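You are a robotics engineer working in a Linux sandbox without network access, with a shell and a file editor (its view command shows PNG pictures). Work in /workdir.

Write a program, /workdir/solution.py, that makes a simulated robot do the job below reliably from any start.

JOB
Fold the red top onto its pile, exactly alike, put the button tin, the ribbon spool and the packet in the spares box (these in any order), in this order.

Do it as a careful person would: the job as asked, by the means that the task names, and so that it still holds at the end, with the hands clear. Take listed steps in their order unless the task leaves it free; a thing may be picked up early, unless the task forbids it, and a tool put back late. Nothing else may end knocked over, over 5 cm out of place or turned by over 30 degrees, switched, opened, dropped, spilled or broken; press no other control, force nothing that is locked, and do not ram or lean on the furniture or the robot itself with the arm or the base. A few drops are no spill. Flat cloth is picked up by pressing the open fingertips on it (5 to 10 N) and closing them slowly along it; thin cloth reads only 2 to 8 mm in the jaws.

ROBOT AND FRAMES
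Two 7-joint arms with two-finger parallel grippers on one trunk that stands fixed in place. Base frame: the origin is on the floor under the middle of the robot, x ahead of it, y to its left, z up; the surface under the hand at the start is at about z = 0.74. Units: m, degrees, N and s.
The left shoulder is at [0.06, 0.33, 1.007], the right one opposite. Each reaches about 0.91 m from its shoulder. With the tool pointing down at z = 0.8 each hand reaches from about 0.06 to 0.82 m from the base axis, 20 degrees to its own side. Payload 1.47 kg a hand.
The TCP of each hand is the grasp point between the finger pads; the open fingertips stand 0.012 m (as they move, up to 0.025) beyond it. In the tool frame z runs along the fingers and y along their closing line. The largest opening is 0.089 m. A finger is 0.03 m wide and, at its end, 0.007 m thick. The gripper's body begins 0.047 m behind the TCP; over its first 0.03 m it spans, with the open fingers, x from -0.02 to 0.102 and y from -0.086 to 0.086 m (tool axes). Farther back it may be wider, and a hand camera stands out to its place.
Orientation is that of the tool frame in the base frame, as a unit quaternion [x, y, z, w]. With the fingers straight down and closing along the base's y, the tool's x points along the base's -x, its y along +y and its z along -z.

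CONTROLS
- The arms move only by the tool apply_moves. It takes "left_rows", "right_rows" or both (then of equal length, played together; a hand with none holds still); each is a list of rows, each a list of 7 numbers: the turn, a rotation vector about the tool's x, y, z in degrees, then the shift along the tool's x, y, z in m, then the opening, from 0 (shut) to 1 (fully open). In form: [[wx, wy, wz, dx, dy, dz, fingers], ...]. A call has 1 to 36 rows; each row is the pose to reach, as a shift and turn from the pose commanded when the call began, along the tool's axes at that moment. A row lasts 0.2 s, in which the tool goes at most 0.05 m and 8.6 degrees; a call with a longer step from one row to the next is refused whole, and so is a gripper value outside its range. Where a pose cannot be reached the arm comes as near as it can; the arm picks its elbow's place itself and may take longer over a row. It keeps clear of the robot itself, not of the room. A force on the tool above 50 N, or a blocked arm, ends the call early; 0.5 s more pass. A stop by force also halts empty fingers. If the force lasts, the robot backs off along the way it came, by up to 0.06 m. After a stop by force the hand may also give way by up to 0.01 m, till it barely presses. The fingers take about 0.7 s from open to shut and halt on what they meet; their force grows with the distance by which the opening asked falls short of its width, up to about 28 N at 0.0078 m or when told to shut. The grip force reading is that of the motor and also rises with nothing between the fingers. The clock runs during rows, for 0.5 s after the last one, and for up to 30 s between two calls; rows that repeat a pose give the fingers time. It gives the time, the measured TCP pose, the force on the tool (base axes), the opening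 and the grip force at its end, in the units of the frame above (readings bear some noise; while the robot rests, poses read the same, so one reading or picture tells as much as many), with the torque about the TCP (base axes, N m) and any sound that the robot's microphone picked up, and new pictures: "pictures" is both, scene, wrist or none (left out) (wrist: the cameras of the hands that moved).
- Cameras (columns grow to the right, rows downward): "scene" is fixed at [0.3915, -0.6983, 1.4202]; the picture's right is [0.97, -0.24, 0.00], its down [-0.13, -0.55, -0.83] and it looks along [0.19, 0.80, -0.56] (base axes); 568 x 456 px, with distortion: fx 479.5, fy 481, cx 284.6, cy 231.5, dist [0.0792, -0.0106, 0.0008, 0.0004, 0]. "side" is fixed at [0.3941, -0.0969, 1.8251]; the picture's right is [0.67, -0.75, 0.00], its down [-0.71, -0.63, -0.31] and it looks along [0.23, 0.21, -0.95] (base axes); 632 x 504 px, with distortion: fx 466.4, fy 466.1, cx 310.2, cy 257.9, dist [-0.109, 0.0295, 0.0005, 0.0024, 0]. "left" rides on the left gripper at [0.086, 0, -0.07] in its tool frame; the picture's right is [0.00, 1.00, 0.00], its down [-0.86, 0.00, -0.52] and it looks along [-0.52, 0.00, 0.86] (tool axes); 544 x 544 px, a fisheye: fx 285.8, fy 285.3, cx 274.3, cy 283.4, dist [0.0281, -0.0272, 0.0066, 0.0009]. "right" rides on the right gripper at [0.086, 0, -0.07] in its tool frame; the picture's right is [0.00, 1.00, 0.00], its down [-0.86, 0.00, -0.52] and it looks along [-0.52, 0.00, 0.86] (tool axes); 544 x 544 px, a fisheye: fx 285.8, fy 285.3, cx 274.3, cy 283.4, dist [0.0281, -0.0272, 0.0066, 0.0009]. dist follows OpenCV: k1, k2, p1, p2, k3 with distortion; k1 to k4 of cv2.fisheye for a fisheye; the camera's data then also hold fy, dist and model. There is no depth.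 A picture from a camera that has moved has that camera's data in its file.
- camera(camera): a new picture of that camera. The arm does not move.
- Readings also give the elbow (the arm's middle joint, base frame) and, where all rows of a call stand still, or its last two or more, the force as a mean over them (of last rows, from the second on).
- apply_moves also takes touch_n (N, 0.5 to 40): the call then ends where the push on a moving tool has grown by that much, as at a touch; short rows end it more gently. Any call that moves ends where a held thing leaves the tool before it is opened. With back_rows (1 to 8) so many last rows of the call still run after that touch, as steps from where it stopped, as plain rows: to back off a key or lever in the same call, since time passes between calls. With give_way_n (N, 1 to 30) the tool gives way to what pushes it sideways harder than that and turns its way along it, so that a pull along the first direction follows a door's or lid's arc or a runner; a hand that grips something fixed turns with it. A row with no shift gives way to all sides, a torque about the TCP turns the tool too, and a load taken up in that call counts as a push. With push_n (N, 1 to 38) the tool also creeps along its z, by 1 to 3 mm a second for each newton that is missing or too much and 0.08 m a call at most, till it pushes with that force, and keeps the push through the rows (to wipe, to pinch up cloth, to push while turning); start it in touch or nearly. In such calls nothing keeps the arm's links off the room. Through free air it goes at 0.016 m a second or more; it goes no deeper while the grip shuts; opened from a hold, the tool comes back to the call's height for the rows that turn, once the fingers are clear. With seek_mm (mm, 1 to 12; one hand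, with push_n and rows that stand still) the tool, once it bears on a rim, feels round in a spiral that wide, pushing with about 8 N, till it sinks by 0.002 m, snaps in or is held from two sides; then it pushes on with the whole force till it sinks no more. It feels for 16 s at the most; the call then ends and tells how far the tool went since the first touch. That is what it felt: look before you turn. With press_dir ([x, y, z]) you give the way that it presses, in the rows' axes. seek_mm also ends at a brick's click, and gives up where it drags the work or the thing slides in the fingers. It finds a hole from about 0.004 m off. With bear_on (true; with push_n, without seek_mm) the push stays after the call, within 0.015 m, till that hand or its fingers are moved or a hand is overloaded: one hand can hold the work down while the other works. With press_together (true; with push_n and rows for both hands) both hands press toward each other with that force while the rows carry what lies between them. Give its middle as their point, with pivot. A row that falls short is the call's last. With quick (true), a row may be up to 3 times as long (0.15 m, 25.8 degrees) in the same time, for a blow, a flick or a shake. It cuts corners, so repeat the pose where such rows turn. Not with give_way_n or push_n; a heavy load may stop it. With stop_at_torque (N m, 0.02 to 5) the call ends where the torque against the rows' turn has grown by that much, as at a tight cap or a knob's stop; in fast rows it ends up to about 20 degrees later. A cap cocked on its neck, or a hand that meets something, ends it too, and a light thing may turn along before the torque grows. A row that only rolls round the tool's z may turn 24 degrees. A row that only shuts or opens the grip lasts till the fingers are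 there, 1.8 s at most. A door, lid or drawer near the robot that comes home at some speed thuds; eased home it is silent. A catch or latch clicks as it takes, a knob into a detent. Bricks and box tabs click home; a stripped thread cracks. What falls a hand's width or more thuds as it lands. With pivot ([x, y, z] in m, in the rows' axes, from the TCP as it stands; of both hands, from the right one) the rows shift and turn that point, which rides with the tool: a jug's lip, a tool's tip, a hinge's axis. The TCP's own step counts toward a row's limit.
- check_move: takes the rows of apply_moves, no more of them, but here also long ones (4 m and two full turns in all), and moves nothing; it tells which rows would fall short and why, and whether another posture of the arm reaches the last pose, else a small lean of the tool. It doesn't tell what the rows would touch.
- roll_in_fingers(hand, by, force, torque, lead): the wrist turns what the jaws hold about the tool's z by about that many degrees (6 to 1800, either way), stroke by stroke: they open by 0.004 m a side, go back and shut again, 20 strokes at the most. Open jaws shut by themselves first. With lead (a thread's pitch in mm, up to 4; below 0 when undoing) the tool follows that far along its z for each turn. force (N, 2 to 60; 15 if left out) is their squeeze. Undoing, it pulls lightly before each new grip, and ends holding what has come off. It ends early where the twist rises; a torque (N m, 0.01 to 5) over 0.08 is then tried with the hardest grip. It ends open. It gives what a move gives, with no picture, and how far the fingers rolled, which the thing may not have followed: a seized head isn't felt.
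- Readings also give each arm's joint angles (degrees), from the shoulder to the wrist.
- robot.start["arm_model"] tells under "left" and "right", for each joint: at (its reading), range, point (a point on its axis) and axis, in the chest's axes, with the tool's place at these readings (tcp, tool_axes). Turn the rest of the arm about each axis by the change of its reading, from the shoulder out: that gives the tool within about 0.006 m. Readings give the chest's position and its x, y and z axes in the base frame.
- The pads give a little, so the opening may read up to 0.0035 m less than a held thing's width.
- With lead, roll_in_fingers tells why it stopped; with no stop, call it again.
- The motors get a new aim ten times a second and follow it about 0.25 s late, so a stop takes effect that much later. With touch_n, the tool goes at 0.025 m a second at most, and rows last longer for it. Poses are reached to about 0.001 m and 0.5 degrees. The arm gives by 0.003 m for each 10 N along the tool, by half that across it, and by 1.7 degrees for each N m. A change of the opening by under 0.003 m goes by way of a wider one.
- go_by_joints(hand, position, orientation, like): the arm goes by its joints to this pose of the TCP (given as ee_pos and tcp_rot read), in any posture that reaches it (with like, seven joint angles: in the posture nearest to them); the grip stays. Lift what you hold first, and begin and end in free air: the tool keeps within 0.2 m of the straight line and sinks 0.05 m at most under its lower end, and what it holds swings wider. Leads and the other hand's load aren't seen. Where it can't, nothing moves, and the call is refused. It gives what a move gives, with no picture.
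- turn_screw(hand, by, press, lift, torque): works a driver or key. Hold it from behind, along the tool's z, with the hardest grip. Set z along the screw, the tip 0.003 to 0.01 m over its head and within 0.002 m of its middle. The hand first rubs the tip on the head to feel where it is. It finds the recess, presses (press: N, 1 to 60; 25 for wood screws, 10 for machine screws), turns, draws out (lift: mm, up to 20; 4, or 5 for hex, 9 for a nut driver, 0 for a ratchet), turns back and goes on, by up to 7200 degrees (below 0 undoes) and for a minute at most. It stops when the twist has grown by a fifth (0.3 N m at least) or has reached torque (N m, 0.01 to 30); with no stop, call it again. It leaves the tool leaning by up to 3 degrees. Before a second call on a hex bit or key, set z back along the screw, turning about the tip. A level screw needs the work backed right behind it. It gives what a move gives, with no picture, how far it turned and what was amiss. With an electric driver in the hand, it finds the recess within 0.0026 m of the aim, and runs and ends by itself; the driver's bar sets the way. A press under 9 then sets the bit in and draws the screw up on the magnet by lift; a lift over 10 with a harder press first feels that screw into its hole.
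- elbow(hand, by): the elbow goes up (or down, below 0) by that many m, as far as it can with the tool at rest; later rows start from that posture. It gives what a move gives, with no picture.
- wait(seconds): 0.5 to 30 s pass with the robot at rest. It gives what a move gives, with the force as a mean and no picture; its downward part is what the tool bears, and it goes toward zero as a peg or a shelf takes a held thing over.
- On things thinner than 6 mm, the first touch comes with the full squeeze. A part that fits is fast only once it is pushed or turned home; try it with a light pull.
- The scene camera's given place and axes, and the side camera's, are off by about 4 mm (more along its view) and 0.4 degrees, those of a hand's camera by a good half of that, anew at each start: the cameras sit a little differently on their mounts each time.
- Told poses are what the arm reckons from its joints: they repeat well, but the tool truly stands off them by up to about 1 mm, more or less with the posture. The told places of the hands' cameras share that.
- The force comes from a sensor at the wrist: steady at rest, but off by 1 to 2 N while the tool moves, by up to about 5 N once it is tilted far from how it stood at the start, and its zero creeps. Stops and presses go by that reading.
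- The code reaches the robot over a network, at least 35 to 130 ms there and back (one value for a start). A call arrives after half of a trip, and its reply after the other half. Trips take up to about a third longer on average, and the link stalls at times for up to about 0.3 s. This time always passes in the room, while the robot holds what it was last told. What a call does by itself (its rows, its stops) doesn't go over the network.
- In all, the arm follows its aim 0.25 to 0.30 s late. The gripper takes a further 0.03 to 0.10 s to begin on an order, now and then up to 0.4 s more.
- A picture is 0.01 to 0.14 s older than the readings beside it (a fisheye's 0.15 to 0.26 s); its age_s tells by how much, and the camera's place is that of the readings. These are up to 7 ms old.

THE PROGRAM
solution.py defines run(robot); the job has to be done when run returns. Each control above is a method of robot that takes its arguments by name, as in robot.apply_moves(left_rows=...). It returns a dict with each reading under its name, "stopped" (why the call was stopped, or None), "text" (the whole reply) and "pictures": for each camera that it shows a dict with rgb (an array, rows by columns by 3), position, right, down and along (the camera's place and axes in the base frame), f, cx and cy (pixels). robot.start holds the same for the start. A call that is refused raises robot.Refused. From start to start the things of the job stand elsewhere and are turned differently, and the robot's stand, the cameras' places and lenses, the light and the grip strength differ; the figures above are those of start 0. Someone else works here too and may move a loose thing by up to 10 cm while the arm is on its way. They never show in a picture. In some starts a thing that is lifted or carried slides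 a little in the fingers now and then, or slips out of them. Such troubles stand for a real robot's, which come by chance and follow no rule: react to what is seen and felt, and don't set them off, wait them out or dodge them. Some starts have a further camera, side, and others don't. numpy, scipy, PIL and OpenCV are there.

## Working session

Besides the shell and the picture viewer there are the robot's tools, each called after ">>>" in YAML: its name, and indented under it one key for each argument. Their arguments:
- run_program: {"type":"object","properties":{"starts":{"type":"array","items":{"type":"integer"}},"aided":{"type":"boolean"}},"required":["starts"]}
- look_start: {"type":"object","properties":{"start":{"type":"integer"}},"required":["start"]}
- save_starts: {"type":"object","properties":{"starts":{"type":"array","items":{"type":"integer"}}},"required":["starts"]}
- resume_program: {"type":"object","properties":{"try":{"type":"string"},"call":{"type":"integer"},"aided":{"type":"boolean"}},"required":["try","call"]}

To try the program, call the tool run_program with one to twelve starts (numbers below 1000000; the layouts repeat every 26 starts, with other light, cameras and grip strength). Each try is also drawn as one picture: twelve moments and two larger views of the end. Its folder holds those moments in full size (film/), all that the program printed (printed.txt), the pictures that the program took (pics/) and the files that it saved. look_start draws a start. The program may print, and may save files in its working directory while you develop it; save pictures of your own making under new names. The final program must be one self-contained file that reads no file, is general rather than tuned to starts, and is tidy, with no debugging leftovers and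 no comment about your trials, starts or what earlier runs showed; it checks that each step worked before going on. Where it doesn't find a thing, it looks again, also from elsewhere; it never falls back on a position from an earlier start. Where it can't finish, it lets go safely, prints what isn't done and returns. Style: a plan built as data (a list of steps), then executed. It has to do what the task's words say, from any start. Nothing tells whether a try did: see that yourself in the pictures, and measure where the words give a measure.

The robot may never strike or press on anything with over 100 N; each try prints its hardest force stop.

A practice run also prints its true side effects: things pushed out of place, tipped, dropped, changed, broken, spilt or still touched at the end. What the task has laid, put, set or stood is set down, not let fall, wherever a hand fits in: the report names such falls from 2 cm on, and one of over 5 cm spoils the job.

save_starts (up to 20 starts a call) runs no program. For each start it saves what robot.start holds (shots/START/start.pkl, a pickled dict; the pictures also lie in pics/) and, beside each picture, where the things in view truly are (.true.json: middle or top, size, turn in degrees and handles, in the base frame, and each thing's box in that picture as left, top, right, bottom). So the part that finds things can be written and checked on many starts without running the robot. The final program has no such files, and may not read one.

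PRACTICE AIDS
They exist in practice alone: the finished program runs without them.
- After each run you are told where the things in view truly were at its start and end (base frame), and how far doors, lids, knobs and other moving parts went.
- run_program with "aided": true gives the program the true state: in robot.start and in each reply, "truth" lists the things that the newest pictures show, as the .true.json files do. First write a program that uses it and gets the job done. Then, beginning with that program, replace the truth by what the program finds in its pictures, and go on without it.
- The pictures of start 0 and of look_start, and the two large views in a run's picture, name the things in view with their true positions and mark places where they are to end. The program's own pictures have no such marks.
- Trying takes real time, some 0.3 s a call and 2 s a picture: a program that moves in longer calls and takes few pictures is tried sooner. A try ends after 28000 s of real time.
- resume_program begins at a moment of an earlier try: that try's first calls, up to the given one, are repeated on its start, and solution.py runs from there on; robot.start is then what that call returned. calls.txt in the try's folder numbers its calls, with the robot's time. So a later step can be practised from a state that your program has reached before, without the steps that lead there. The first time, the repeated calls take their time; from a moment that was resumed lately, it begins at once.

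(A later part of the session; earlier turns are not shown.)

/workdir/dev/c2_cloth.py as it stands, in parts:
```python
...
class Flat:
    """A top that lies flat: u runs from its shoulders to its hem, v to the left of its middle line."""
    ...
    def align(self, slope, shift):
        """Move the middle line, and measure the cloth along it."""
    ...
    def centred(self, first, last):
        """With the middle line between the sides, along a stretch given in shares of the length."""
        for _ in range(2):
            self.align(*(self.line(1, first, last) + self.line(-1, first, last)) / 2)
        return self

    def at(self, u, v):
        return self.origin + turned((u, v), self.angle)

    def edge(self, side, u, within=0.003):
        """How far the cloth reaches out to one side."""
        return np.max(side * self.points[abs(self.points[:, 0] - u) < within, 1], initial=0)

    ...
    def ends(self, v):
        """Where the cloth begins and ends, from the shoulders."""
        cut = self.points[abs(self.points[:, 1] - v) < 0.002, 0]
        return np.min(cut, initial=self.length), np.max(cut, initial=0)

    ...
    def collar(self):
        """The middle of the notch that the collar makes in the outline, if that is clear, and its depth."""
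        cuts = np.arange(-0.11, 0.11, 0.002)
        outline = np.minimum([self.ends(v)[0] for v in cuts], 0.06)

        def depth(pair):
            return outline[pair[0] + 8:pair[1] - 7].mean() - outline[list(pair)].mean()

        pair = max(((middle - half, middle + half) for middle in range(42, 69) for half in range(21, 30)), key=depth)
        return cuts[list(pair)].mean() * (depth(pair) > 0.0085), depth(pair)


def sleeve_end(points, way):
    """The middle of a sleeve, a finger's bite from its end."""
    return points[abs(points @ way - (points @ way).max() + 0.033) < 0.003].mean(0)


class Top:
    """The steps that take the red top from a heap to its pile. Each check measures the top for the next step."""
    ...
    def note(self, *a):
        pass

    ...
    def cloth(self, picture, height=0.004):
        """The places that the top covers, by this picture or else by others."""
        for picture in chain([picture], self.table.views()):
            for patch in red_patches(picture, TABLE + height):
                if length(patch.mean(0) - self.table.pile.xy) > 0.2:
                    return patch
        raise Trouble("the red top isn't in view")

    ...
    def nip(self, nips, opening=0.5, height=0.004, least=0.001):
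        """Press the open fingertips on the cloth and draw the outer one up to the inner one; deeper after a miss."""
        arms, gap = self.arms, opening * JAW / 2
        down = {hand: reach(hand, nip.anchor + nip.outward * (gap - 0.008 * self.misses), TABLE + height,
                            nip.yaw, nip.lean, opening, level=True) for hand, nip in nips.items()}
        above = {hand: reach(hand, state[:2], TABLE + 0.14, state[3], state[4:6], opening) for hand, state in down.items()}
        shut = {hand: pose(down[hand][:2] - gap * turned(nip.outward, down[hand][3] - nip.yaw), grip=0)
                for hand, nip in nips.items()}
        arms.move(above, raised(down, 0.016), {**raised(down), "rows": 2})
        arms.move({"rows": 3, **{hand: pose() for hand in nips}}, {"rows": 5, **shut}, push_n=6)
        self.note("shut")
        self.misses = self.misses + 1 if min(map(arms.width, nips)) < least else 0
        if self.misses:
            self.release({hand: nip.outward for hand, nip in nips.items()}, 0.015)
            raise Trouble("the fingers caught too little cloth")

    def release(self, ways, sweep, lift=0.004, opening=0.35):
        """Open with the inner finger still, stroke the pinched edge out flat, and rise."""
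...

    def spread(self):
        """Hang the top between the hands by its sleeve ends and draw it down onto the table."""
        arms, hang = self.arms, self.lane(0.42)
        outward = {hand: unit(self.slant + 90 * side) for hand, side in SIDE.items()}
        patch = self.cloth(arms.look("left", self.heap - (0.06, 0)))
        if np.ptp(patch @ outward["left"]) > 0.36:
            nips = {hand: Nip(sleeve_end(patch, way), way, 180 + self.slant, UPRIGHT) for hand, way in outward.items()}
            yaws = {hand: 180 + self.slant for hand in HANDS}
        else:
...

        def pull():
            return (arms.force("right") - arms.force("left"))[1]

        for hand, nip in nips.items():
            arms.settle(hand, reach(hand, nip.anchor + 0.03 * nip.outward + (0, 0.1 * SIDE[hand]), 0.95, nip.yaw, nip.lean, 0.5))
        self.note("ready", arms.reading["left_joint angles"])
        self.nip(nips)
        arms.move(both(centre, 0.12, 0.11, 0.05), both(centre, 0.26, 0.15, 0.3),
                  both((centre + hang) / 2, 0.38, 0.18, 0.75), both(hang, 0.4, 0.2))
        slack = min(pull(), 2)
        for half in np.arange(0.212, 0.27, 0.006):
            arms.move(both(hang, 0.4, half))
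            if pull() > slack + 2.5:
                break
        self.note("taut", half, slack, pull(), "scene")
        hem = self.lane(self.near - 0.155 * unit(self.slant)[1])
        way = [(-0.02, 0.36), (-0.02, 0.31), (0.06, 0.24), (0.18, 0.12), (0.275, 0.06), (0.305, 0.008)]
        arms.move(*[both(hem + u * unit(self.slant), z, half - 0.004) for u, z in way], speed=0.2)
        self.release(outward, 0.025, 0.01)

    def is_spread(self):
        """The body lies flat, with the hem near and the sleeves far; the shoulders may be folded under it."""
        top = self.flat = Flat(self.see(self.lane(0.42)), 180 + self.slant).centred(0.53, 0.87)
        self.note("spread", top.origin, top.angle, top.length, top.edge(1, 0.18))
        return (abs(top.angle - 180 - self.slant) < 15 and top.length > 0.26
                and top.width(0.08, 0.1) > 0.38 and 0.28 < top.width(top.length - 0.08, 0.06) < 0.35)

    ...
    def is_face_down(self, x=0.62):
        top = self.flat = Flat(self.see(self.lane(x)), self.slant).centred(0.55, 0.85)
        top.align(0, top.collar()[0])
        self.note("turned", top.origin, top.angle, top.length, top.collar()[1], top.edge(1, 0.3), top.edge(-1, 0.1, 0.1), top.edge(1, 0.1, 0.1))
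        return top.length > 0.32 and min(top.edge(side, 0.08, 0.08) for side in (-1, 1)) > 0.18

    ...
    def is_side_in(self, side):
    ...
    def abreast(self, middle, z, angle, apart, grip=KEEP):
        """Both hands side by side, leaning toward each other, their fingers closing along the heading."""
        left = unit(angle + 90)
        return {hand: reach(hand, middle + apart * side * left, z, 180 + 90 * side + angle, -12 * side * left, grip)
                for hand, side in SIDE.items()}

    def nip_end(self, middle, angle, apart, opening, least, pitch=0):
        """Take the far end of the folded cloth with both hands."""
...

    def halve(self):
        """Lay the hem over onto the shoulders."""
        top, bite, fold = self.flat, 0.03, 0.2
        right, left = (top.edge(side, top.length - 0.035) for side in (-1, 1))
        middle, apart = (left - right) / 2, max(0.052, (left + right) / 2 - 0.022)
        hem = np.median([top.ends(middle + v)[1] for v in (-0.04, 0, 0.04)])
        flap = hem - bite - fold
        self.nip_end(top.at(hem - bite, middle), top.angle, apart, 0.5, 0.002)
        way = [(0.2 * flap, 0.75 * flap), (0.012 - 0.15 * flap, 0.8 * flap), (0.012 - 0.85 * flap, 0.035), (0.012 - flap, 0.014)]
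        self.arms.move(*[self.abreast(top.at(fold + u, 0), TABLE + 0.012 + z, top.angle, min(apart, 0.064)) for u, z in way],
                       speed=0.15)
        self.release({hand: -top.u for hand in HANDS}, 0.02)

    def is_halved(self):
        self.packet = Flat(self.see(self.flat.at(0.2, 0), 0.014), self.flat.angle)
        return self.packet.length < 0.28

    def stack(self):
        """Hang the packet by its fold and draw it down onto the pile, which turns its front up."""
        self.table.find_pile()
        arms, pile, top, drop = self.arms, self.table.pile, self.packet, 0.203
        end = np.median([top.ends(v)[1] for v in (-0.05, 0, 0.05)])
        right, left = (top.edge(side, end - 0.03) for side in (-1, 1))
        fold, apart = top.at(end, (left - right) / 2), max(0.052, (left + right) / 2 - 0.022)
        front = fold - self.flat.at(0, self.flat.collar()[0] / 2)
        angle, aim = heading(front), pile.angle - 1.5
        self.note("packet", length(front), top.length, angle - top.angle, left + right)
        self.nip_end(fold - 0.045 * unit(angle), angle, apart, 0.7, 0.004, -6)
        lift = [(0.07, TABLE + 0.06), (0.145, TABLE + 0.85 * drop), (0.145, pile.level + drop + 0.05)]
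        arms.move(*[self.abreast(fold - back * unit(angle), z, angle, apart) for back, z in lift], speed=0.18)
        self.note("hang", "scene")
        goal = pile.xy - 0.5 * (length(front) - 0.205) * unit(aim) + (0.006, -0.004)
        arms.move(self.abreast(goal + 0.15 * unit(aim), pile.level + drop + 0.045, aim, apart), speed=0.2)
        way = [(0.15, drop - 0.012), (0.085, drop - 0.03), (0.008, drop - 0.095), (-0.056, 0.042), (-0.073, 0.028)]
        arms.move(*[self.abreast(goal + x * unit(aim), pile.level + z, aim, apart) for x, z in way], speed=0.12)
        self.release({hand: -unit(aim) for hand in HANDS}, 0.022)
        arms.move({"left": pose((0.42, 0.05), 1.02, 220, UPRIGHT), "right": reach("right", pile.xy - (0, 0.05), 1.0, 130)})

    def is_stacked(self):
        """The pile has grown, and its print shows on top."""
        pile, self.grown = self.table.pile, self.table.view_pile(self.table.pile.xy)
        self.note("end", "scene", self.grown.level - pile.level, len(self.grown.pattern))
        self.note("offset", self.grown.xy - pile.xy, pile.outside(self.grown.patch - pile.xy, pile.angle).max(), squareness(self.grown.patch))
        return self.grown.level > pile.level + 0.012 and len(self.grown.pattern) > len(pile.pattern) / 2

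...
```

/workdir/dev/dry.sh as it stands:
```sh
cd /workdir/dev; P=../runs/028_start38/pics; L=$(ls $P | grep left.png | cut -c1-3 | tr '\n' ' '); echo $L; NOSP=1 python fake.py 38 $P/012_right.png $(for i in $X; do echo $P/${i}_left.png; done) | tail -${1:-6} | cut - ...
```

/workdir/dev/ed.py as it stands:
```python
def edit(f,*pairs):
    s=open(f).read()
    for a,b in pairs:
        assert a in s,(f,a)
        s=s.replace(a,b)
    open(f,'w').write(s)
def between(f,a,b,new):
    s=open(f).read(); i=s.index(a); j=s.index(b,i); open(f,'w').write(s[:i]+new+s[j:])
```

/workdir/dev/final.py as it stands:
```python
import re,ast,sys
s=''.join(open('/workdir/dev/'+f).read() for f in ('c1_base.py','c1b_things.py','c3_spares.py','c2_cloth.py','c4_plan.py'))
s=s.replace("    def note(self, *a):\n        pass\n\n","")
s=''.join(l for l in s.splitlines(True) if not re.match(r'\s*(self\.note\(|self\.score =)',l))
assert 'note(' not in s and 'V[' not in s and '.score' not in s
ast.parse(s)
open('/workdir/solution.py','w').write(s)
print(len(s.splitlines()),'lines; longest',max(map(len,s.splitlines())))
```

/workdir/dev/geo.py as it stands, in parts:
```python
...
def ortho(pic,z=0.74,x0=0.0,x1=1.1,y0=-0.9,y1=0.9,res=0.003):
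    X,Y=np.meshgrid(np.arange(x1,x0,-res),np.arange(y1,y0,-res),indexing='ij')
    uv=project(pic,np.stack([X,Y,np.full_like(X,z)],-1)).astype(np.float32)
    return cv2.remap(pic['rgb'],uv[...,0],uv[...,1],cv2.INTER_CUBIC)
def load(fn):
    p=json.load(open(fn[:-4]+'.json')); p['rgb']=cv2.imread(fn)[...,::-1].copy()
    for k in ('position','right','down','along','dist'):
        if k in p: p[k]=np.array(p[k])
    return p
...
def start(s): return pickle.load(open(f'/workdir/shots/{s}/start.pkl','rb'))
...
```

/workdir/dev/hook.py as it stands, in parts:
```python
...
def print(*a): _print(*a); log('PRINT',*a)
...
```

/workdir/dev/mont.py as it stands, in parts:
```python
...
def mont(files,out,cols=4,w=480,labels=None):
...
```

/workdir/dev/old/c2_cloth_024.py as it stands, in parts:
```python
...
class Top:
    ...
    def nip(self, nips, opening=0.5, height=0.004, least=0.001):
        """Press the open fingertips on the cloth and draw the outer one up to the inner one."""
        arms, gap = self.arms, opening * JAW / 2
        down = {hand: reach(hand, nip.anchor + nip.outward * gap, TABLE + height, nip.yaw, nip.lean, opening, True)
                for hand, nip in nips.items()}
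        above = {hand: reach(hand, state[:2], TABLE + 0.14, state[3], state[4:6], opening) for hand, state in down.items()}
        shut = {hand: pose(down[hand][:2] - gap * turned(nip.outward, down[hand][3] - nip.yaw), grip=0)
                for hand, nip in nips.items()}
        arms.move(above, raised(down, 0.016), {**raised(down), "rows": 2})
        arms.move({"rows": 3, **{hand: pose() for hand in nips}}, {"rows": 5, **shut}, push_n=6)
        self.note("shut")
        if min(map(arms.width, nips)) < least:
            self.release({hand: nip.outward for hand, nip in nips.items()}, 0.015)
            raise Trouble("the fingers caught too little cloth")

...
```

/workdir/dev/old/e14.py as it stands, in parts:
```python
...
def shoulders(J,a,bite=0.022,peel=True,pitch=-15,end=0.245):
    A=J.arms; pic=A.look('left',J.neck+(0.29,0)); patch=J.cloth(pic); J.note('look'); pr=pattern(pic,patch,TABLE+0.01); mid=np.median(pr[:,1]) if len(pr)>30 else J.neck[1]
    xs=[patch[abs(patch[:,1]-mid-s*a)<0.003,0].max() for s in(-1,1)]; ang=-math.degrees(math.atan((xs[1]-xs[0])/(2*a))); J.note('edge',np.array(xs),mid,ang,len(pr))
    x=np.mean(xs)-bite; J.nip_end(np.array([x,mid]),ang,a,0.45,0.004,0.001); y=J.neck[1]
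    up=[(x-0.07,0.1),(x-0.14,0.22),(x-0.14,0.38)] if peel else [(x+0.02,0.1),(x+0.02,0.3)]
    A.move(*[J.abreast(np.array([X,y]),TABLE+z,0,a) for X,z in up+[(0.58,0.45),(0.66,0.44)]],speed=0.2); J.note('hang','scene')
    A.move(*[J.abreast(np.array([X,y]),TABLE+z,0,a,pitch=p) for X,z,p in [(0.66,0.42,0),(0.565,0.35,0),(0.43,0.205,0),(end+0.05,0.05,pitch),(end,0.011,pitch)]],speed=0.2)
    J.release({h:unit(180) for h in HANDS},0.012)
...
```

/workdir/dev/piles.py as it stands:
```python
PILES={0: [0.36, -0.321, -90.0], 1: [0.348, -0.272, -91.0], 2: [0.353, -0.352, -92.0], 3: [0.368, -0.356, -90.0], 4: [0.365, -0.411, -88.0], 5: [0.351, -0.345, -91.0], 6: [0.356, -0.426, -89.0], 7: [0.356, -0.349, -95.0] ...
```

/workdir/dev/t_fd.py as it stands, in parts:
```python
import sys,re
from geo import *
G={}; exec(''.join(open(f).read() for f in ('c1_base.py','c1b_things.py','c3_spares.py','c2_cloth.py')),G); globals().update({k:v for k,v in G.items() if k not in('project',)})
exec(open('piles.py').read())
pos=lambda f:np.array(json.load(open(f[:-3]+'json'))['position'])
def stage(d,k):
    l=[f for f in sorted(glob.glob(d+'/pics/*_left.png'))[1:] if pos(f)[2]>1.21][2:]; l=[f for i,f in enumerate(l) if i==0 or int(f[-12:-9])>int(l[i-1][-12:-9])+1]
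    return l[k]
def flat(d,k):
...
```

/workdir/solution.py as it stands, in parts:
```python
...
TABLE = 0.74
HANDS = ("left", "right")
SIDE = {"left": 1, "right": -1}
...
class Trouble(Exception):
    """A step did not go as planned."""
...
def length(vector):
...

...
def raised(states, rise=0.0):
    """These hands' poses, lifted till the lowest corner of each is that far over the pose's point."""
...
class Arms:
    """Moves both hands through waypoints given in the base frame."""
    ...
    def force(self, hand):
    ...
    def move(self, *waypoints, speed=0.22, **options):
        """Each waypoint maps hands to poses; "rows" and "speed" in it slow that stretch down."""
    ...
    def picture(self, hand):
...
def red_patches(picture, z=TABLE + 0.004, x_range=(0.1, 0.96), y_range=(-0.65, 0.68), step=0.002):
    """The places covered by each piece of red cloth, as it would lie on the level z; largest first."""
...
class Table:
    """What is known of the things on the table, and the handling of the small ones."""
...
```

```bash
cd /workdir/dev; cat mk.sh; cat hook.py; cat e28.py | head -40; for s in 202 216 245 219; do echo $s; grep -n camera ../runs/040_start$s/calls.txt | cut -d: -f2 | tr '\n' ';' | sed 's/ s camera//g'; echo; ls ../runs/040_start$s/pics | grep png | grep -v ^000 | tr '\n' ' ' | sed 's/.png//g'; echo; done
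```

```text
cd /workdir/dev; python mkkeys.py; cat c1_base.py c1b_things.py c3_spares.py c2_cloth.py c4_plan.py keys.py hook.py $1 > ../solution.py
import time, traceback
def log(*a):
    with open('log.txt','a') as f: _print(*[np.round(v,3).tolist() if isinstance(v,(float,np.ndarray)) else v for v in a],file=f)
class Spy:
    def __init__(s,robot): s.r=robot; s.truth=robot.start.get('truth'); s.start=robot.start; s.Refused=robot.Refused; s.fresh=False; s.t0=time.time(); s.text=''
    def __getattr__(s,name):
        def call(**k):
            r=getattr(s.r,name)(**k)
            if r.get('truth'): s.truth=r['truth']; s.fresh|=name=='camera'
            if name=='apply_moves':
                t=[l for l in r['text'].split('\n') if l.strip() and not l.startswith(('left_','right_','chest','time'))]
                t=' '.join(t)
                if 'reach' in t or 'short' in t or (r['stopped'] and 'as was asked' not in t): log('   TEXT',t[:260],r['left_joint angles'],r['right_joint angles'])
            return r
        return call
def note(self,tag,*a):
    A=self.arms; S=A.robot; r=A.reading
    for cam in ('scene','side','left','right'):
        if any(isinstance(x,str) and x==cam for x in a): S.camera(camera=cam)
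    log(f"[{tag}] {r['time']:.0f}/{time.time()-S.t0:.0f}",*[f"{h[0]}:{np.round(A.state[h][:3],3).tolist()} y{A.state[h][3]:.0f} l{np.round(A.state[h][4:6]).astype(int).tolist()} Fz{A.force(h)[2]:.0f} w{A.width(h)*1000:.1f} j{r[h+'_joint angles'][2]:.0f}".replace(', ',',') for h in HANDS if A.width(h)<0.08],*a)
    if S.fresh:
        S.fresh=False; o=[]
        for t in S.truth:
            if isinstance(self,Table):
                for th in [self.box,*self.spares]:
                    if th.name==t['name'] and 'centre' in t and th.xy is not None and getattr(th,'score',None) is not None:
                        o.append(f"{th.name[-4:]} {th.score:.2f} {np.round((th.xy-t['centre'][:2])*1000).astype(int)}"+(f"a{wrap(th.angle-t['yaw'],90):.0f}" if len(th.size)>1 else '')+(f" t{t['tilt']}" if t['tilt'] else '')); th.score=None
            elif t['name']=='red top': log('   top',str(t['own_corners']).replace(' ',''),'neck',t['neck'],'open',t['lies_open'],'z',t['top_z']); tag=='end' and log('   corners',t['corners'],t['centre'])
        if o: log('   ',' | '.join(o))
Top.note=Table.note=note
def which(robot): return min(KEYS,key=lambda k:np.linalg.norm(np.array(KEYS[k])-robot.start['left_ee_pos']))
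_run=run; _attempt=attempt
def attempt(arms,step,action):
    r=_attempt(arms,step,action)
    if action==step.check and not r: log('TROUBLE check failed:',step.what)
    return r
_print=print
def print(*a): _print(*a); log('PRINT',*a)
def run(robot):
    try: main(Spy(robot))
    except Exception: log(traceback.format_exc()[-400:]); print('failed')
_move=Arms.move
def move(self,*w,**k):
    try: return _move(self,*w,**k)
    except Trouble as e:
        r=self.reading; log('   MOVE TROUBLE',e,*[(h,np.round(w[-1][h],3).tolist(),np.round(self.state[h],3).tolist(),r[h+'_joint angles'],r[h+'_wrist_force']) for h in HANDS if h in w[-1]]); raise
Arms.move=move
def setup(robot):
    A=Arms(robot); T=Top(A,Table(A))
    T.neck=np.array([0.255,0.28]); T.table.pile=type('P',(),dict(xy=np.array([0.356,-0.25])))
    T.flat=Flat(T.cloth(A.picture('left'),0.008),0)
    A.state['left'][6]=A.state['right'][6]=1.0
    T.is_side_in(-1)
    return A,T
def fold_in(self, side, flaps, sweep):
        arms, outward, yaw = self.arms, side * self.flat.v, 180 + self.flat.angle
        def over(hand, share, drop=0.0, lean=0):
            anchor, target, peak, low = flaps[hand]
            off=((held[hand]-anchor)@self.flat.u+V['pull']*(hand=='right'))*self.flat.u
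            peak+=V['up']*(hand=='right')
            return reach(hand, anchor + off + share * (target - anchor), TABLE + peak + drop * (low - peak),
                         yaw + (1 - V['m'] * share) * (taken[hand][3] - yaw), lean * outward)
        arms.move({"left": reach("left", flaps["left"].anchor, 0.9, yaw, grip=0.5)})
        taken = self.nip({hand: Nip(flap.anchor, outward, yaw, UPRIGHT) for hand, flap in flaps.items()})
        held={h:arms.state[h][:2].copy() for h in flaps}
        self.note('a','right')
        for share in (0.4,0.56):
            arms.move({hand: over(hand, share,0,V['lean']*(hand=='right')) for hand in flaps}); self.note('b','right')
        arms.move({"left": over("left", 0.85, 0.55), "right": over("right", 1, 1,V['lean'])}); self.note('c','right')
        self.release({"right": -outward}, 0.015); self.note('d','right')
        arms.move({"right": parked("right")})
        arms.move({"left": over("left", 1, 1, 38)})
        self.release({"left": -outward}, sweep)
Top.fold_in=fold_in
def main(robot):
    A,T=setup(robot); T.fold_side(1); T.is_side_in(1)
V=dict(m=1,pull=0,up=0,lean=0)
V.update(m=1,pull=0.003,lean=0); log(V)
202
4 9.5;6 11.7;8 13.4;10 15.1;12 17.5;15 25.9;26 48.2;37 66.4;39 72.2;53 105.0;62 131.4;68 147.9;72 153.1;73 153.3;85 182.2;87 184.2;89 185.4;95 200.6;107 227.7;109 229.0;118 251.9;122 256.9;124 258.6;135 288.3;137 289.9;149 305.7;151 307.2;153 309.6;156 317.4;166 337.6;168 342.3;171 349.4;181 368.2;183 373.0;186 380.2;196 400.0;
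005_right 007_right 010_right 012_left 014_right 018_right 032_right 046_right 049_left 068_left 081_left 088_left 093_left 094_left 109_left 111_left 113_left 120_left 135_left 137_left 147_left 152_right 154_right 167_right 169_right 182_right 184_right 186_right 190_right 201_right 203_right 206_right 217_right 219_right 223_right 234_right 
216
4 9.3;6 10.9;8 12.4;10 14.5;12 16.6;15 23.3;26 46.2;36 69.2;38 75.0;55 107.5;64 132.1;70 147.2;74 152.4;75 152.5;87 180.9;89 182.8;91 183.9;97 198.6;109 226.2;111 227.3;120 250.2;124 255.6;126 257.0;137 286.7;139 288.9;151 303.7;153 305.1;155 307.1;158 315.1;168 332.5;170 337.1;173 344.2;183 361.1;185 366.3;187 368.2;189 373.2;191 375.8;193 380.4;195 385.8;198 389.4;208 408.4;210 413.1;213 420.5;223 441.2;
005_right 007_right 010_right 012_left 014_right 018_right 032_left 046_right 049_left 070_left 082_left 089_left 094_left 095_left 110_left 112_left 114_left 121_left 136_left 138_left 148_left 153_right 155_right 168_right 170_right 183_right 185_right 187_right 190_right 201_right 204_right 207_right 218_right 220_right 222_right 224_right 227_right 229_right 231_right 234_right 245_right 247_right 251_right 261_right 
245
4 9.1;6 10.8;8 12.4;10 13.9;12 16.2;15 22.6;25 45.0;27 50.3;42 80.6;51 105.0;57 123.2;61 128.9;67 143.7;73 157.6;74 157.8;86 184.9;88 186.0;90 187.1;96 202.2;108 229.0;110 230.1;119 251.9;121 255.2;123 257.4;134 285.6;136 287.1;148 302.5;150 303.9;152 306.9;155 314.1;165 332.4;167 337.0;170 343.9;180 361.6;182 366.3;185 373.1;195 394.8;
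005_right 007_right 010_right 012_left 014_right 018_right 031_right 034_left 053_left 065_left 073_left 078_left 086_left 093_left 094_left 109_left 111_left 113_left 120_left 134_left 137_left 147_left 149_right 151_right 164_right 166_right 179_right 181_right 183_right 187_right 198_right 200_right 203_right 214_right 216_right 220_right 231_right 
219
4 9.3;6 10.9;8 12.5;10 14.1;12 16.4;15 22.7;25 44.9;27 50.3;39 79.6;48 103.8;54 119.8;55 120.0;61 136.4;67 150.9;68 151.0;80 175.5;84 180.9;86 182.0;92 197.9;104 224.1;113 241.2;122 264.5;124 267.0;126 268.5;137 297.5;139 299.8;151 314.6;153 316.1;155 318.2;158 326.6;168 344.6;170 349.2;173 356.4;183 375.6;185 380.2;188 387.6;198 409.3;
005_right 007_right 010_right 012_left 014_right 018_right 031_right 034_left 050_left 062_left 070_left 071_left 079_left 086_left 087_left 102_left 106_left 109_left 116_left 130_left 141_left 151_left 153_right 155_right 168_right 170_right 183_right 185_right 187_right 191_right 202_right 204_right 207_right 218_right 220_right 224_right 235_right 
```

```bash
cd /workdir/dev; cat > /tmp/e.py <<'EOF'
from ed import *
edit('c2_cloth.py',
('''        def pull():
            return (arms.force("right") - arms.force("left"))[1]

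''',''),
('''        slack = min(pull(), 2)
        for half in np.arange(0.212, 0.27, 0.006):
            arms.move(both(hang, 0.4, half))
            if pull() > slack + 2.5:
                break
        self.note("taut", half, slack, pull(), "scene")
''','''        half = self.tauten(lambda half: both(hang, 0.4, half), np.arange(0.212, 0.27, 0.006))
'''),
('''    def spread(self):''','''    def tauten(self, poses, distances):
        """Draw the hands apart, to poses(distance), till the cloth between them pulls; tells that distance."""
        def pull():
            return (self.arms.force("right") - self.arms.force("left"))[1]

        slack = min(pull(), 2)
        for distance in distances:
            self.arms.move(poses(distance))
            self.note("taut", distance, slack, pull())
            if pull() > slack + 2.5:
                break
        return distance

    def spread(self):'''),
('''        top = self.flat
        ahead = -top.u
        hems = {hand: top.at(top.ends(-0.125 * side)[1] - 0.02, -0.142 * side) for hand, side in SIDE.items()}
''','''        top = self.flat
        ahead, corner = -top.u, 0.139 - 0.008 * self.misses
        hems = {hand: top.at(top.ends(-0.125 * side)[1] - 0.02, -corner * side) for hand, side in SIDE.items()}
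'''),
('''        arms.move(above, raised(down, 0.016), {**raised(down), "rows": 2})
''','''        self.misses += 1
        arms.move(above, raised(down, 0.016), {**raised(down), "rows": 2})
'''),
('''        self.misses = self.misses + 1 if min(map(arms.width, nips)) < least else 0
        if self.misses:
''','''        if min(map(arms.width, nips)) < least:
'''),
('''            raise Trouble("the fingers caught too little cloth")
''','''            raise Trouble("the fingers caught too little cloth")
        self.misses = 0
'''),
("self.flat.collar()[0] / 2)","self.flat.collar()[0])"),
)
between('c2_cloth.py','    def halve(self):','    def is_halved(self):','''    def halve(self):
        """Lift the hem, draw it out to its width, and lay it over onto the shoulders."""
        top, bite, fold = self.flat, 0.03, 0.2
        right, left = (top.edge(side, top.length - 0.035) for side in (-1, 1))
        middle, apart = (left - right) / 2, max(0.052, (left + right) / 2 - 0.022)
        hem = np.median([top.ends(middle + v)[1] for v in (-0.04, 0, 0.04)])
        flap, wide = hem - bite - fold, apart + 0.086 - (left + right) / 2

        def both(u, z, half):
            return self.abreast(top.at(fold + u, 0), TABLE + 0.012 + z, top.angle, half)

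        self.nip_end(top.at(hem - bite, middle), top.angle, apart, 0.5, 0.002)
        lifted = (0.2 * flap, 0.75 * flap)
        self.arms.move(both(*lifted, min(apart, wide)), speed=0.15)
        if wide > apart:
            wide = self.tauten(lambda half: both(*lifted, half), np.arange(wide, apart, -0.004)[::-1]) - 0.002
        way = [(0.012 - 0.15 * flap, 0.8 * flap), (0.012 - 0.85 * flap, 0.035), (0.012 - flap, 0.014)]
        self.arms.move(*[both(u, z, wide) for u, z in way], speed=0.15)
        self.release({hand: -top.u for hand in HANDS}, 0.02)

''')
EOF
PYTHONPATH=. python /tmp/e.py; cat > e30.py <<'EOF'
def main(robot):
    A=Arms(robot); T=Top(A,Table(A))
    T.neck=np.array([0.255,0.28]); T.table.pile=type('P',(),dict(xy=np.array(PXY),level=0.808))
    T.flat=Flat(T.cloth(A.picture('left'),0.008),0)
    A.state['left'][6]=A.state['right'][6]=1.0
    T.is_side_in(1)
    T.halve(); T.is_halved(); T.stack(); T.is_stacked()
EOF
sh mk.sh e30.py; echo "PXY=(0.361,-0.304)" >> ../solution.py
```

```text
(no output)
```

>>> resume_program:
  try: "040_start202"
  call: 109

```text
start 202: the program ran to its end; ended at 295 s after 37 calls; force stops 0; side effects: button tin was let fall 3 cm into its place; picture: runs/045_start202/film.png
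truly, at the start (base frame, m): red top middle [0.452, 0.167, 0.772], its own corners (two of the hem, then the upper outer ends) [[0.452, 0.087, 0.741], [0.448, 0.16, 0.741], [0.553, 0.21, 0.741], [0.372, 0.116, 0.741]], the middle of its top edge [0.479, 0.249, 0.745], 20% lying open; button tin middle [0.702, -0.037, 0.758], turned -130.0 degrees; spares box top [0.632, -0.281, 0.753], turned -93.0 degrees; ribbon spool middle [0.649, -0.165, 0.761], turned -120.0 degrees; packet middle [0.576, -0.018, 0.756], turned 119.0 degrees; folded red top middle [0.361, -0.304, 0.801], turned -90.0 degrees; folded red top middle [0.369, -0.298, 0.78], turned -89.0 degrees; folded red top middle [0.361, -0.307, 0.759], turned -92.0 degrees; order board middle [0.361, -0.303, 0.744], turned -90.0 degrees; spares board middle [0.636, -0.201, 0.744], turned -93.0 degrees
truly, at the end (base frame, m): red top middle [0.351, -0.306, 0.823], its own corners (two of the hem, then the upper outer ends) [[0.46, -0.296, 0.819], [0.457, -0.363, 0.825], [0.344, -0.279, 0.83], [0.379, -0.36, 0.822]], the middle of its top edge [0.465, -0.285, 0.82], 27% lying open; button tin middle [0.721, -0.086, 0.759], turned -130.0 degrees; spares box top [0.632, -0.281, 0.753], turned -93.0 degrees; ribbon spool middle [0.649, -0.165, 0.761], turned -120.0 degrees; packet middle [0.632, -0.096, 0.759], turned 121.0 degrees; folded red top middle [0.361, -0.304, 0.801], turned -90.0 degrees; folded red top middle [0.369, -0.298, 0.78], turned -89.0 degrees; folded red top middle [0.361, -0.307, 0.759], turned -92.0 degrees; order board middle [0.361, -0.303, 0.744], turned -90.0 degrees; spares box middle [0.632, -0.281, 0.766], turned -93.0 degrees
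```

```bash
cd /workdir/dev; echo "PXY=(0.36,-0.203)" >> ../solution.py
```

```text
(no output)
```

>>> resume_program:
  try: "040_start216"
  call: 111

```text
start 216: the program ran to its end; ended at 292 s after 37 calls; force stops 0; side effects: none; picture: runs/046_start216/film.png
truly, at the start (base frame, m): red top middle [0.408, 0.176, 0.772], its own corners (two of the hem, then the upper outer ends) [[0.421, 0.098, 0.741], [0.405, 0.169, 0.741], [0.501, 0.235, 0.741], [0.338, 0.113, 0.741]], the middle of its top edge [0.422, 0.262, 0.745], 20% lying open; button tin middle [0.746, -0.072, 0.75], turned 136.0 degrees; spares box top [0.61, -0.24, 0.753], turned -90.0 degrees; ribbon spool middle [0.602, 0.017, 0.757], turned -97.0 degrees; packet middle [0.739, 0.139, 0.75], turned -41.0 degrees; folded red top middle [0.36, -0.203, 0.801], turned -89.0 degrees; folded red top middle [0.368, -0.197, 0.78], turned -88.0 degrees; folded red top middle [0.36, -0.205, 0.759], turned -91.0 degrees; order board middle [0.36, -0.202, 0.744], turned -89.0 degrees; spares board middle [0.61, -0.16, 0.744], turned -90.0 degrees; spares box middle [0.61, -0.24, 0.766], turned -90.0 degrees
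truly, at the end (base frame, m): red top middle [0.343, -0.201, 0.826], its own corners (two of the hem, then the upper outer ends) [[0.427, -0.192, 0.814], [0.456, -0.242, 0.816], [0.361, -0.191, 0.831], [0.363, -0.234, 0.823]], the middle of its top edge [0.453, -0.194, 0.813], 26% lying open; button tin middle [0.746, -0.072, 0.75], turned 136.0 degrees; spares box top [0.61, -0.24, 0.753], turned -90.0 degrees; ribbon spool middle [0.628, -0.101, 0.761], turned -95.0 degrees; packet middle [0.574, -0.123, 0.759], turned -42.0 degrees; folded red top middle [0.36, -0.203, 0.801], turned -89.0 degrees; folded red top middle [0.368, -0.197, 0.78], turned -88.0 degrees; folded red top middle [0.36, -0.205, 0.759], turned -91.0 degrees; order board middle [0.36, -0.202, 0.744], turned -89.0 degrees; spares box middle [0.61, -0.24, 0.766], turned -90.0 degrees; spares board middle [0.61, -0.16, 0.744], turned -90.0 degrees
```

```bash
cd /workdir/dev; cp old/solution_040.py ../solution.py; cut -c1-220 ../runs/045*/log.txt ../runs/046*/log.txt; ls ../runs/04[56]*/pics | grep png
```

```text
[side] 230/4 [0.236, 0.051] -3.597 [0.008, 0.01] [[0.091, 0.087, 0.085, 0.077, 0.066], [0.091, 0.088, 0.084, 0.078, 0.069]]
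[shut] 241/41 l:[0.624,0.079,0.745] y266 l[0,-12] Fz5 w3.9 j7 r:[0.621,-0.022,0.747] y86 l[2,12] Fz5 w5.1 j2
[taut] 244/69 l:[0.476,0.091,0.89] y266 l[-1,-12] Fz-0 w3.9 j9 r:[0.469,-0.02,0.89] y86 l[1,12] Fz-0 w5.1 j3 0.056 -0.9 -0.1
[taut] 245/75 l:[0.476,0.095,0.89] y266 l[-1,-12] Fz0 w3.9 j9 r:[0.469,-0.024,0.89] y86 l[1,12] Fz-0 w5.1 j2 0.06 -0.9 -0.6
[taut] 246/81 l:[0.477,0.099,0.89] y266 l[-1,-12] Fz-0 w3.9 j9 r:[0.469,-0.028,0.89] y86 l[1,12] Fz-0 w5.1 j2 0.064 -0.9 0.0
[taut] 247/88 l:[0.477,0.103,0.89] y266 l[-1,-12] Fz-0 w3.9 j8 r:[0.468,-0.032,0.89] y86 l[1,12] Fz-0 w5.1 j2 0.068 -0.9 0.7
[taut] 248/94 l:[0.477,0.107,0.89] y266 l[-1,-12] Fz0 w3.9 j8 r:[0.468,-0.036,0.89] y86 l[1,12] Fz-0 w5.1 j2 0.072 -0.9 2.1
[release] 251/114 l:[0.268,0.119,0.766] y266 l[-1,-12] Fz0 w3.9 j17 r:[0.259,-0.021,0.766] y86 l[1,12] Fz0 w5.1 j16
[pile] 262/151 [0.359, -0.304] 1.169 [0.213, 0.178] 0.798 0.93
[packet] 262/151 0.194 0.205 -3.093 0.177
[shut] 273/194 l:[0.393,0.106,0.749] y264 l[-7,-11] Fz7 w9.0 j14 r:[0.38,-0.022,0.751] y83 l[-4,13] Fz6 w8.6 j17
[hang] 276/232 l:[0.293,0.119,1.051] y263 l[-1,-12] Fz-1 w7.4 j12 r:[0.277,-0.013,1.051] y83 l[1,12] Fz-0 w7.4 j19 scene
[release] 283/323 l:[0.298,-0.241,0.826] y270 l[0,-12] Fz4 w8.2 j24 r:[0.297,-0.374,0.826] y90 l[0,12] Fz4 w8.2 j-25
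[end] 295/373 scene 0.032 612
[offset] 295/373 [0.0, -0.0] 0.007 0.932
[side] 228/5 [0.24, 0.128] -5.958 [0.002, 0.011] [[0.096, 0.091, 0.087, 0.078, 0.068], [0.096, 0.091, 0.087, 0.079, 0.089]]
[shut] 239/47 l:[0.634,0.155,0.748] y264 l[-1,-12] Fz5 w2.8 j6 r:[0.623,0.045,0.747] y84 l[2,12] Fz6 w5.6 j-0
[taut] 243/86 l:[0.482,0.159,0.892] y264 l[-1,-12] Fz-0 w2.8 j8 r:[0.47,0.048,0.892] y84 l[1,12] Fz0 w5.6 j-1 0.056 0.2 0.3
[taut] 244/94 l:[0.482,0.163,0.892] y264 l[-1,-12] Fz-0 w2.8 j8 r:[0.47,0.044,0.892] y84 l[1,12] Fz-0 w5.6 j-1 0.06 0.2 0.6
[taut] 244/101 l:[0.483,0.167,0.892] y264 l[-1,-12] Fz-0 w2.8 j8 r:[0.47,0.04,0.892] y84 l[1,12] Fz0 w5.6 j-1 0.064 0.2 2.4
[release] 247/130 l:[0.272,0.187,0.766] y264 l[-1,-12] Fz0 w2.8 j12 r:[0.259,0.064,0.766] y84 l[1,12] Fz1 w5.6 j10
[pile] 261/168 [0.357, -0.2] 1.169 [0.216, 0.181] 0.8 0.922
[packet] 261/168 0.189 0.214 -2.007 0.183
[shut] 272/211 l:[0.395,0.177,0.748] y262 l[-7,-11] Fz6 w10.4 j24 r:[0.376,0.043,0.75] y82 l[-4,13] Fz6 w8.4 j22
[hang] 275/248 l:[0.293,0.193,1.053] y262 l[-2,-12] Fz-1 w9.6 j13 r:[0.274,0.055,1.053] y82 l[2,12] Fz0 w8.0 j23 scene
[release] 283/313 l:[0.299,-0.134,0.828] y270 l[0,-12] Fz2 w10.0 j44 r:[0.298,-0.273,0.828] y90 l[0,12] Fz1 w8.0 j-10
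[end] 292/344 scene 0.044 615
[offset] 292/344 [-0.003, 0.001] 0.01 0.917
138_left.png
139_left.png
141_left.png
158_left.png
160_right.png
162_right.png
169_scene.png
176_right.png
178_right.png
179_scene.png
139_left.png
140_left.png
142_left.png
157_left.png
161_right.png
163_right.png
170_scene.png
177_right.png
179_right.png
180_scene.png
```

```bash
cd /workdir/dev; python - <<'EOF'
from geo import *; from mont import mont; from fin import fin,br,PILES
R='/workdir/runs/'
A=[];L=[]
for d,l,r in (('040_start202','147','154'),('045_start202','158','178'),('040_start216','148','170'),('046_start216','157','179')):
    if d=='040_start202': r='169'
    p=load(f'{R}{d}/pics/{l}_left.png'); y=p['position'][1]
    A.append(br(ortho(p,z=0.755,x0=0.17,x1=0.49,y0=y-0.16,y1=y+0.16,res=0.32/450)[...,::-1])); L.append(d)
    A.append(fin(f'{R}{d}/pics/{r}_right.png',z=0.828,half=0.16)); L.append(d)
mont(A,'a.png',4,450,L)
EOF
```

```text
(no output)
```

View /workdir/dev/a.png

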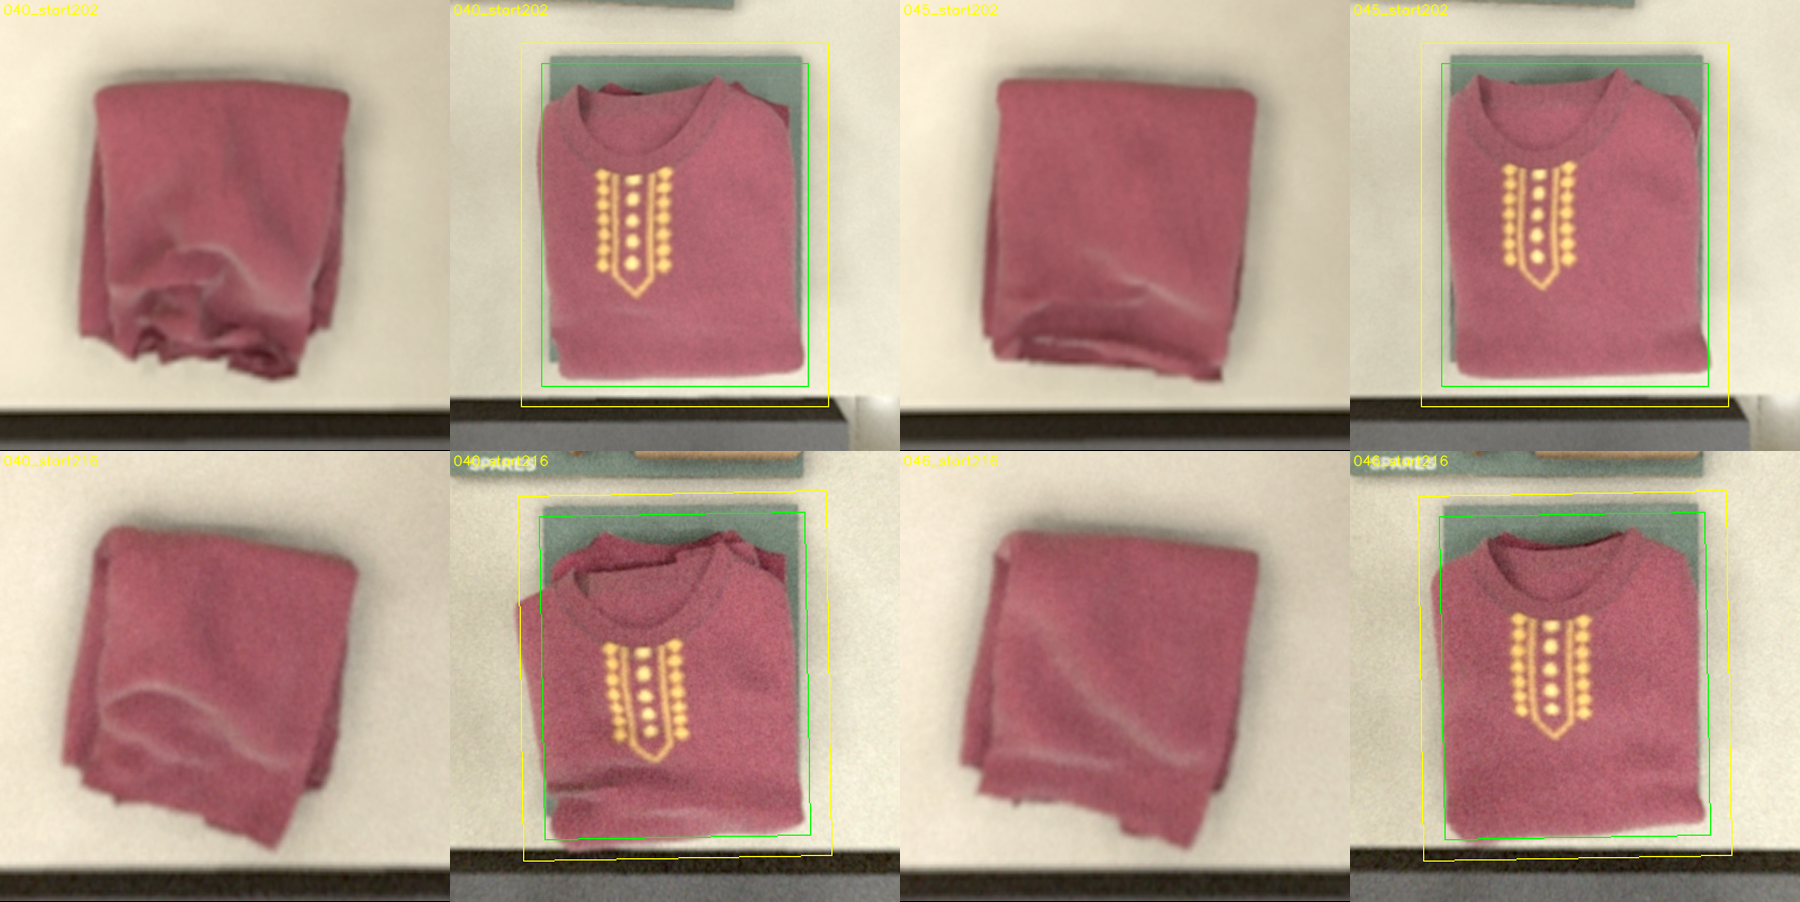

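```bash
cd /workdir/dev; cat > /tmp/t.py <<'EOF'
from t_fd import *
rows=[]
for r in ('033','035','039','040'):
  for d in sorted(glob.glob(f'/workdir/runs/{r}_start*')):
    s=int(re.search(r'start(\d+)',d).group(1)); P=PILES[s%26]
    if s==223: continue
    q=[q for q in red_patches(load(stage(d,2))) if length(q.mean(0)-P[:2])>0.2][0]
    t=Flat(q,-10).centred(0.55,0.85); c=t.collar()[0]; t.align(0,c)
    asym=lambda v: t.ends(v)[0]-t.ends(-v)[0]
    a,b=asym(0.12),asym(0.065); t.align(-c/0.3,0)
    if t.length>0.416 and abs(b)<0.02 and c: rows.append([c,a,asym(0.12),b,asym(0.065),t.collar()[1]])
A=np.array(rows)*1000; print(len(A),'corr',np.corrcoef(A[:,0],A[:,1])[0,1],'slope',np.polyfit(A[:,0],A[:,1],1),'std',A.std(0),A[:,5].min())
EOF
PYTHONPATH=. python /tmp/t.py
cat > /tmp/e.py <<'EOF'
from ed import *
edit('c2_cloth.py',
('''(depth(pair) > 0.0085), depth(pair)
''','''(depth(pair) > 0.0085), depth(pair)

    def aim_at_collar(self):
        """Swing the middle line about the waist till it runs through the collar."""
        offset = self.collar()[0]
        self.align(-offset / 0.3, offset)
'''),
("top.align(0, top.collar()[0])","top.aim_at_collar()"),
("0.139 - 0.008","0.138 - 0.008"))
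EOF
PYTHONPATH=. python /tmp/e.py; python final.py; X="014 037 057 069 078 081 081 091 091 091 100 111 112 124" sh dry.sh 3; grep -c aim_at_collar ../solution.py
```

```text
1075 lines; longest 130
000 007 014 037 057 069 078 081 091 100 111 112 113 124
All done.
3
Traceback (most recent call last):
  File "/tmp/t.py", line 1, in <module>
    from t_fd import *
  File "/workdir/dev/t_fd.py", line 2, in <module>
    from geo import *
  File "/workdir/dev/geo.py", line 1, in <module>
    import numpy as np, cv2, json, pickle, glob
ModuleNotFoundError: No module named 'cv2'
```

```bash
cd /workdir/dev; cp /tmp/t.py t_sw.py; python t_sw.py
```

```text
37 corr 0.6819539639961656 slope [ 0.89410916 -0.37040672] std [6.62862288 8.69078082 6.09939962 4.65030219 4.29568342 1.42884352] 8.966867816587675
```

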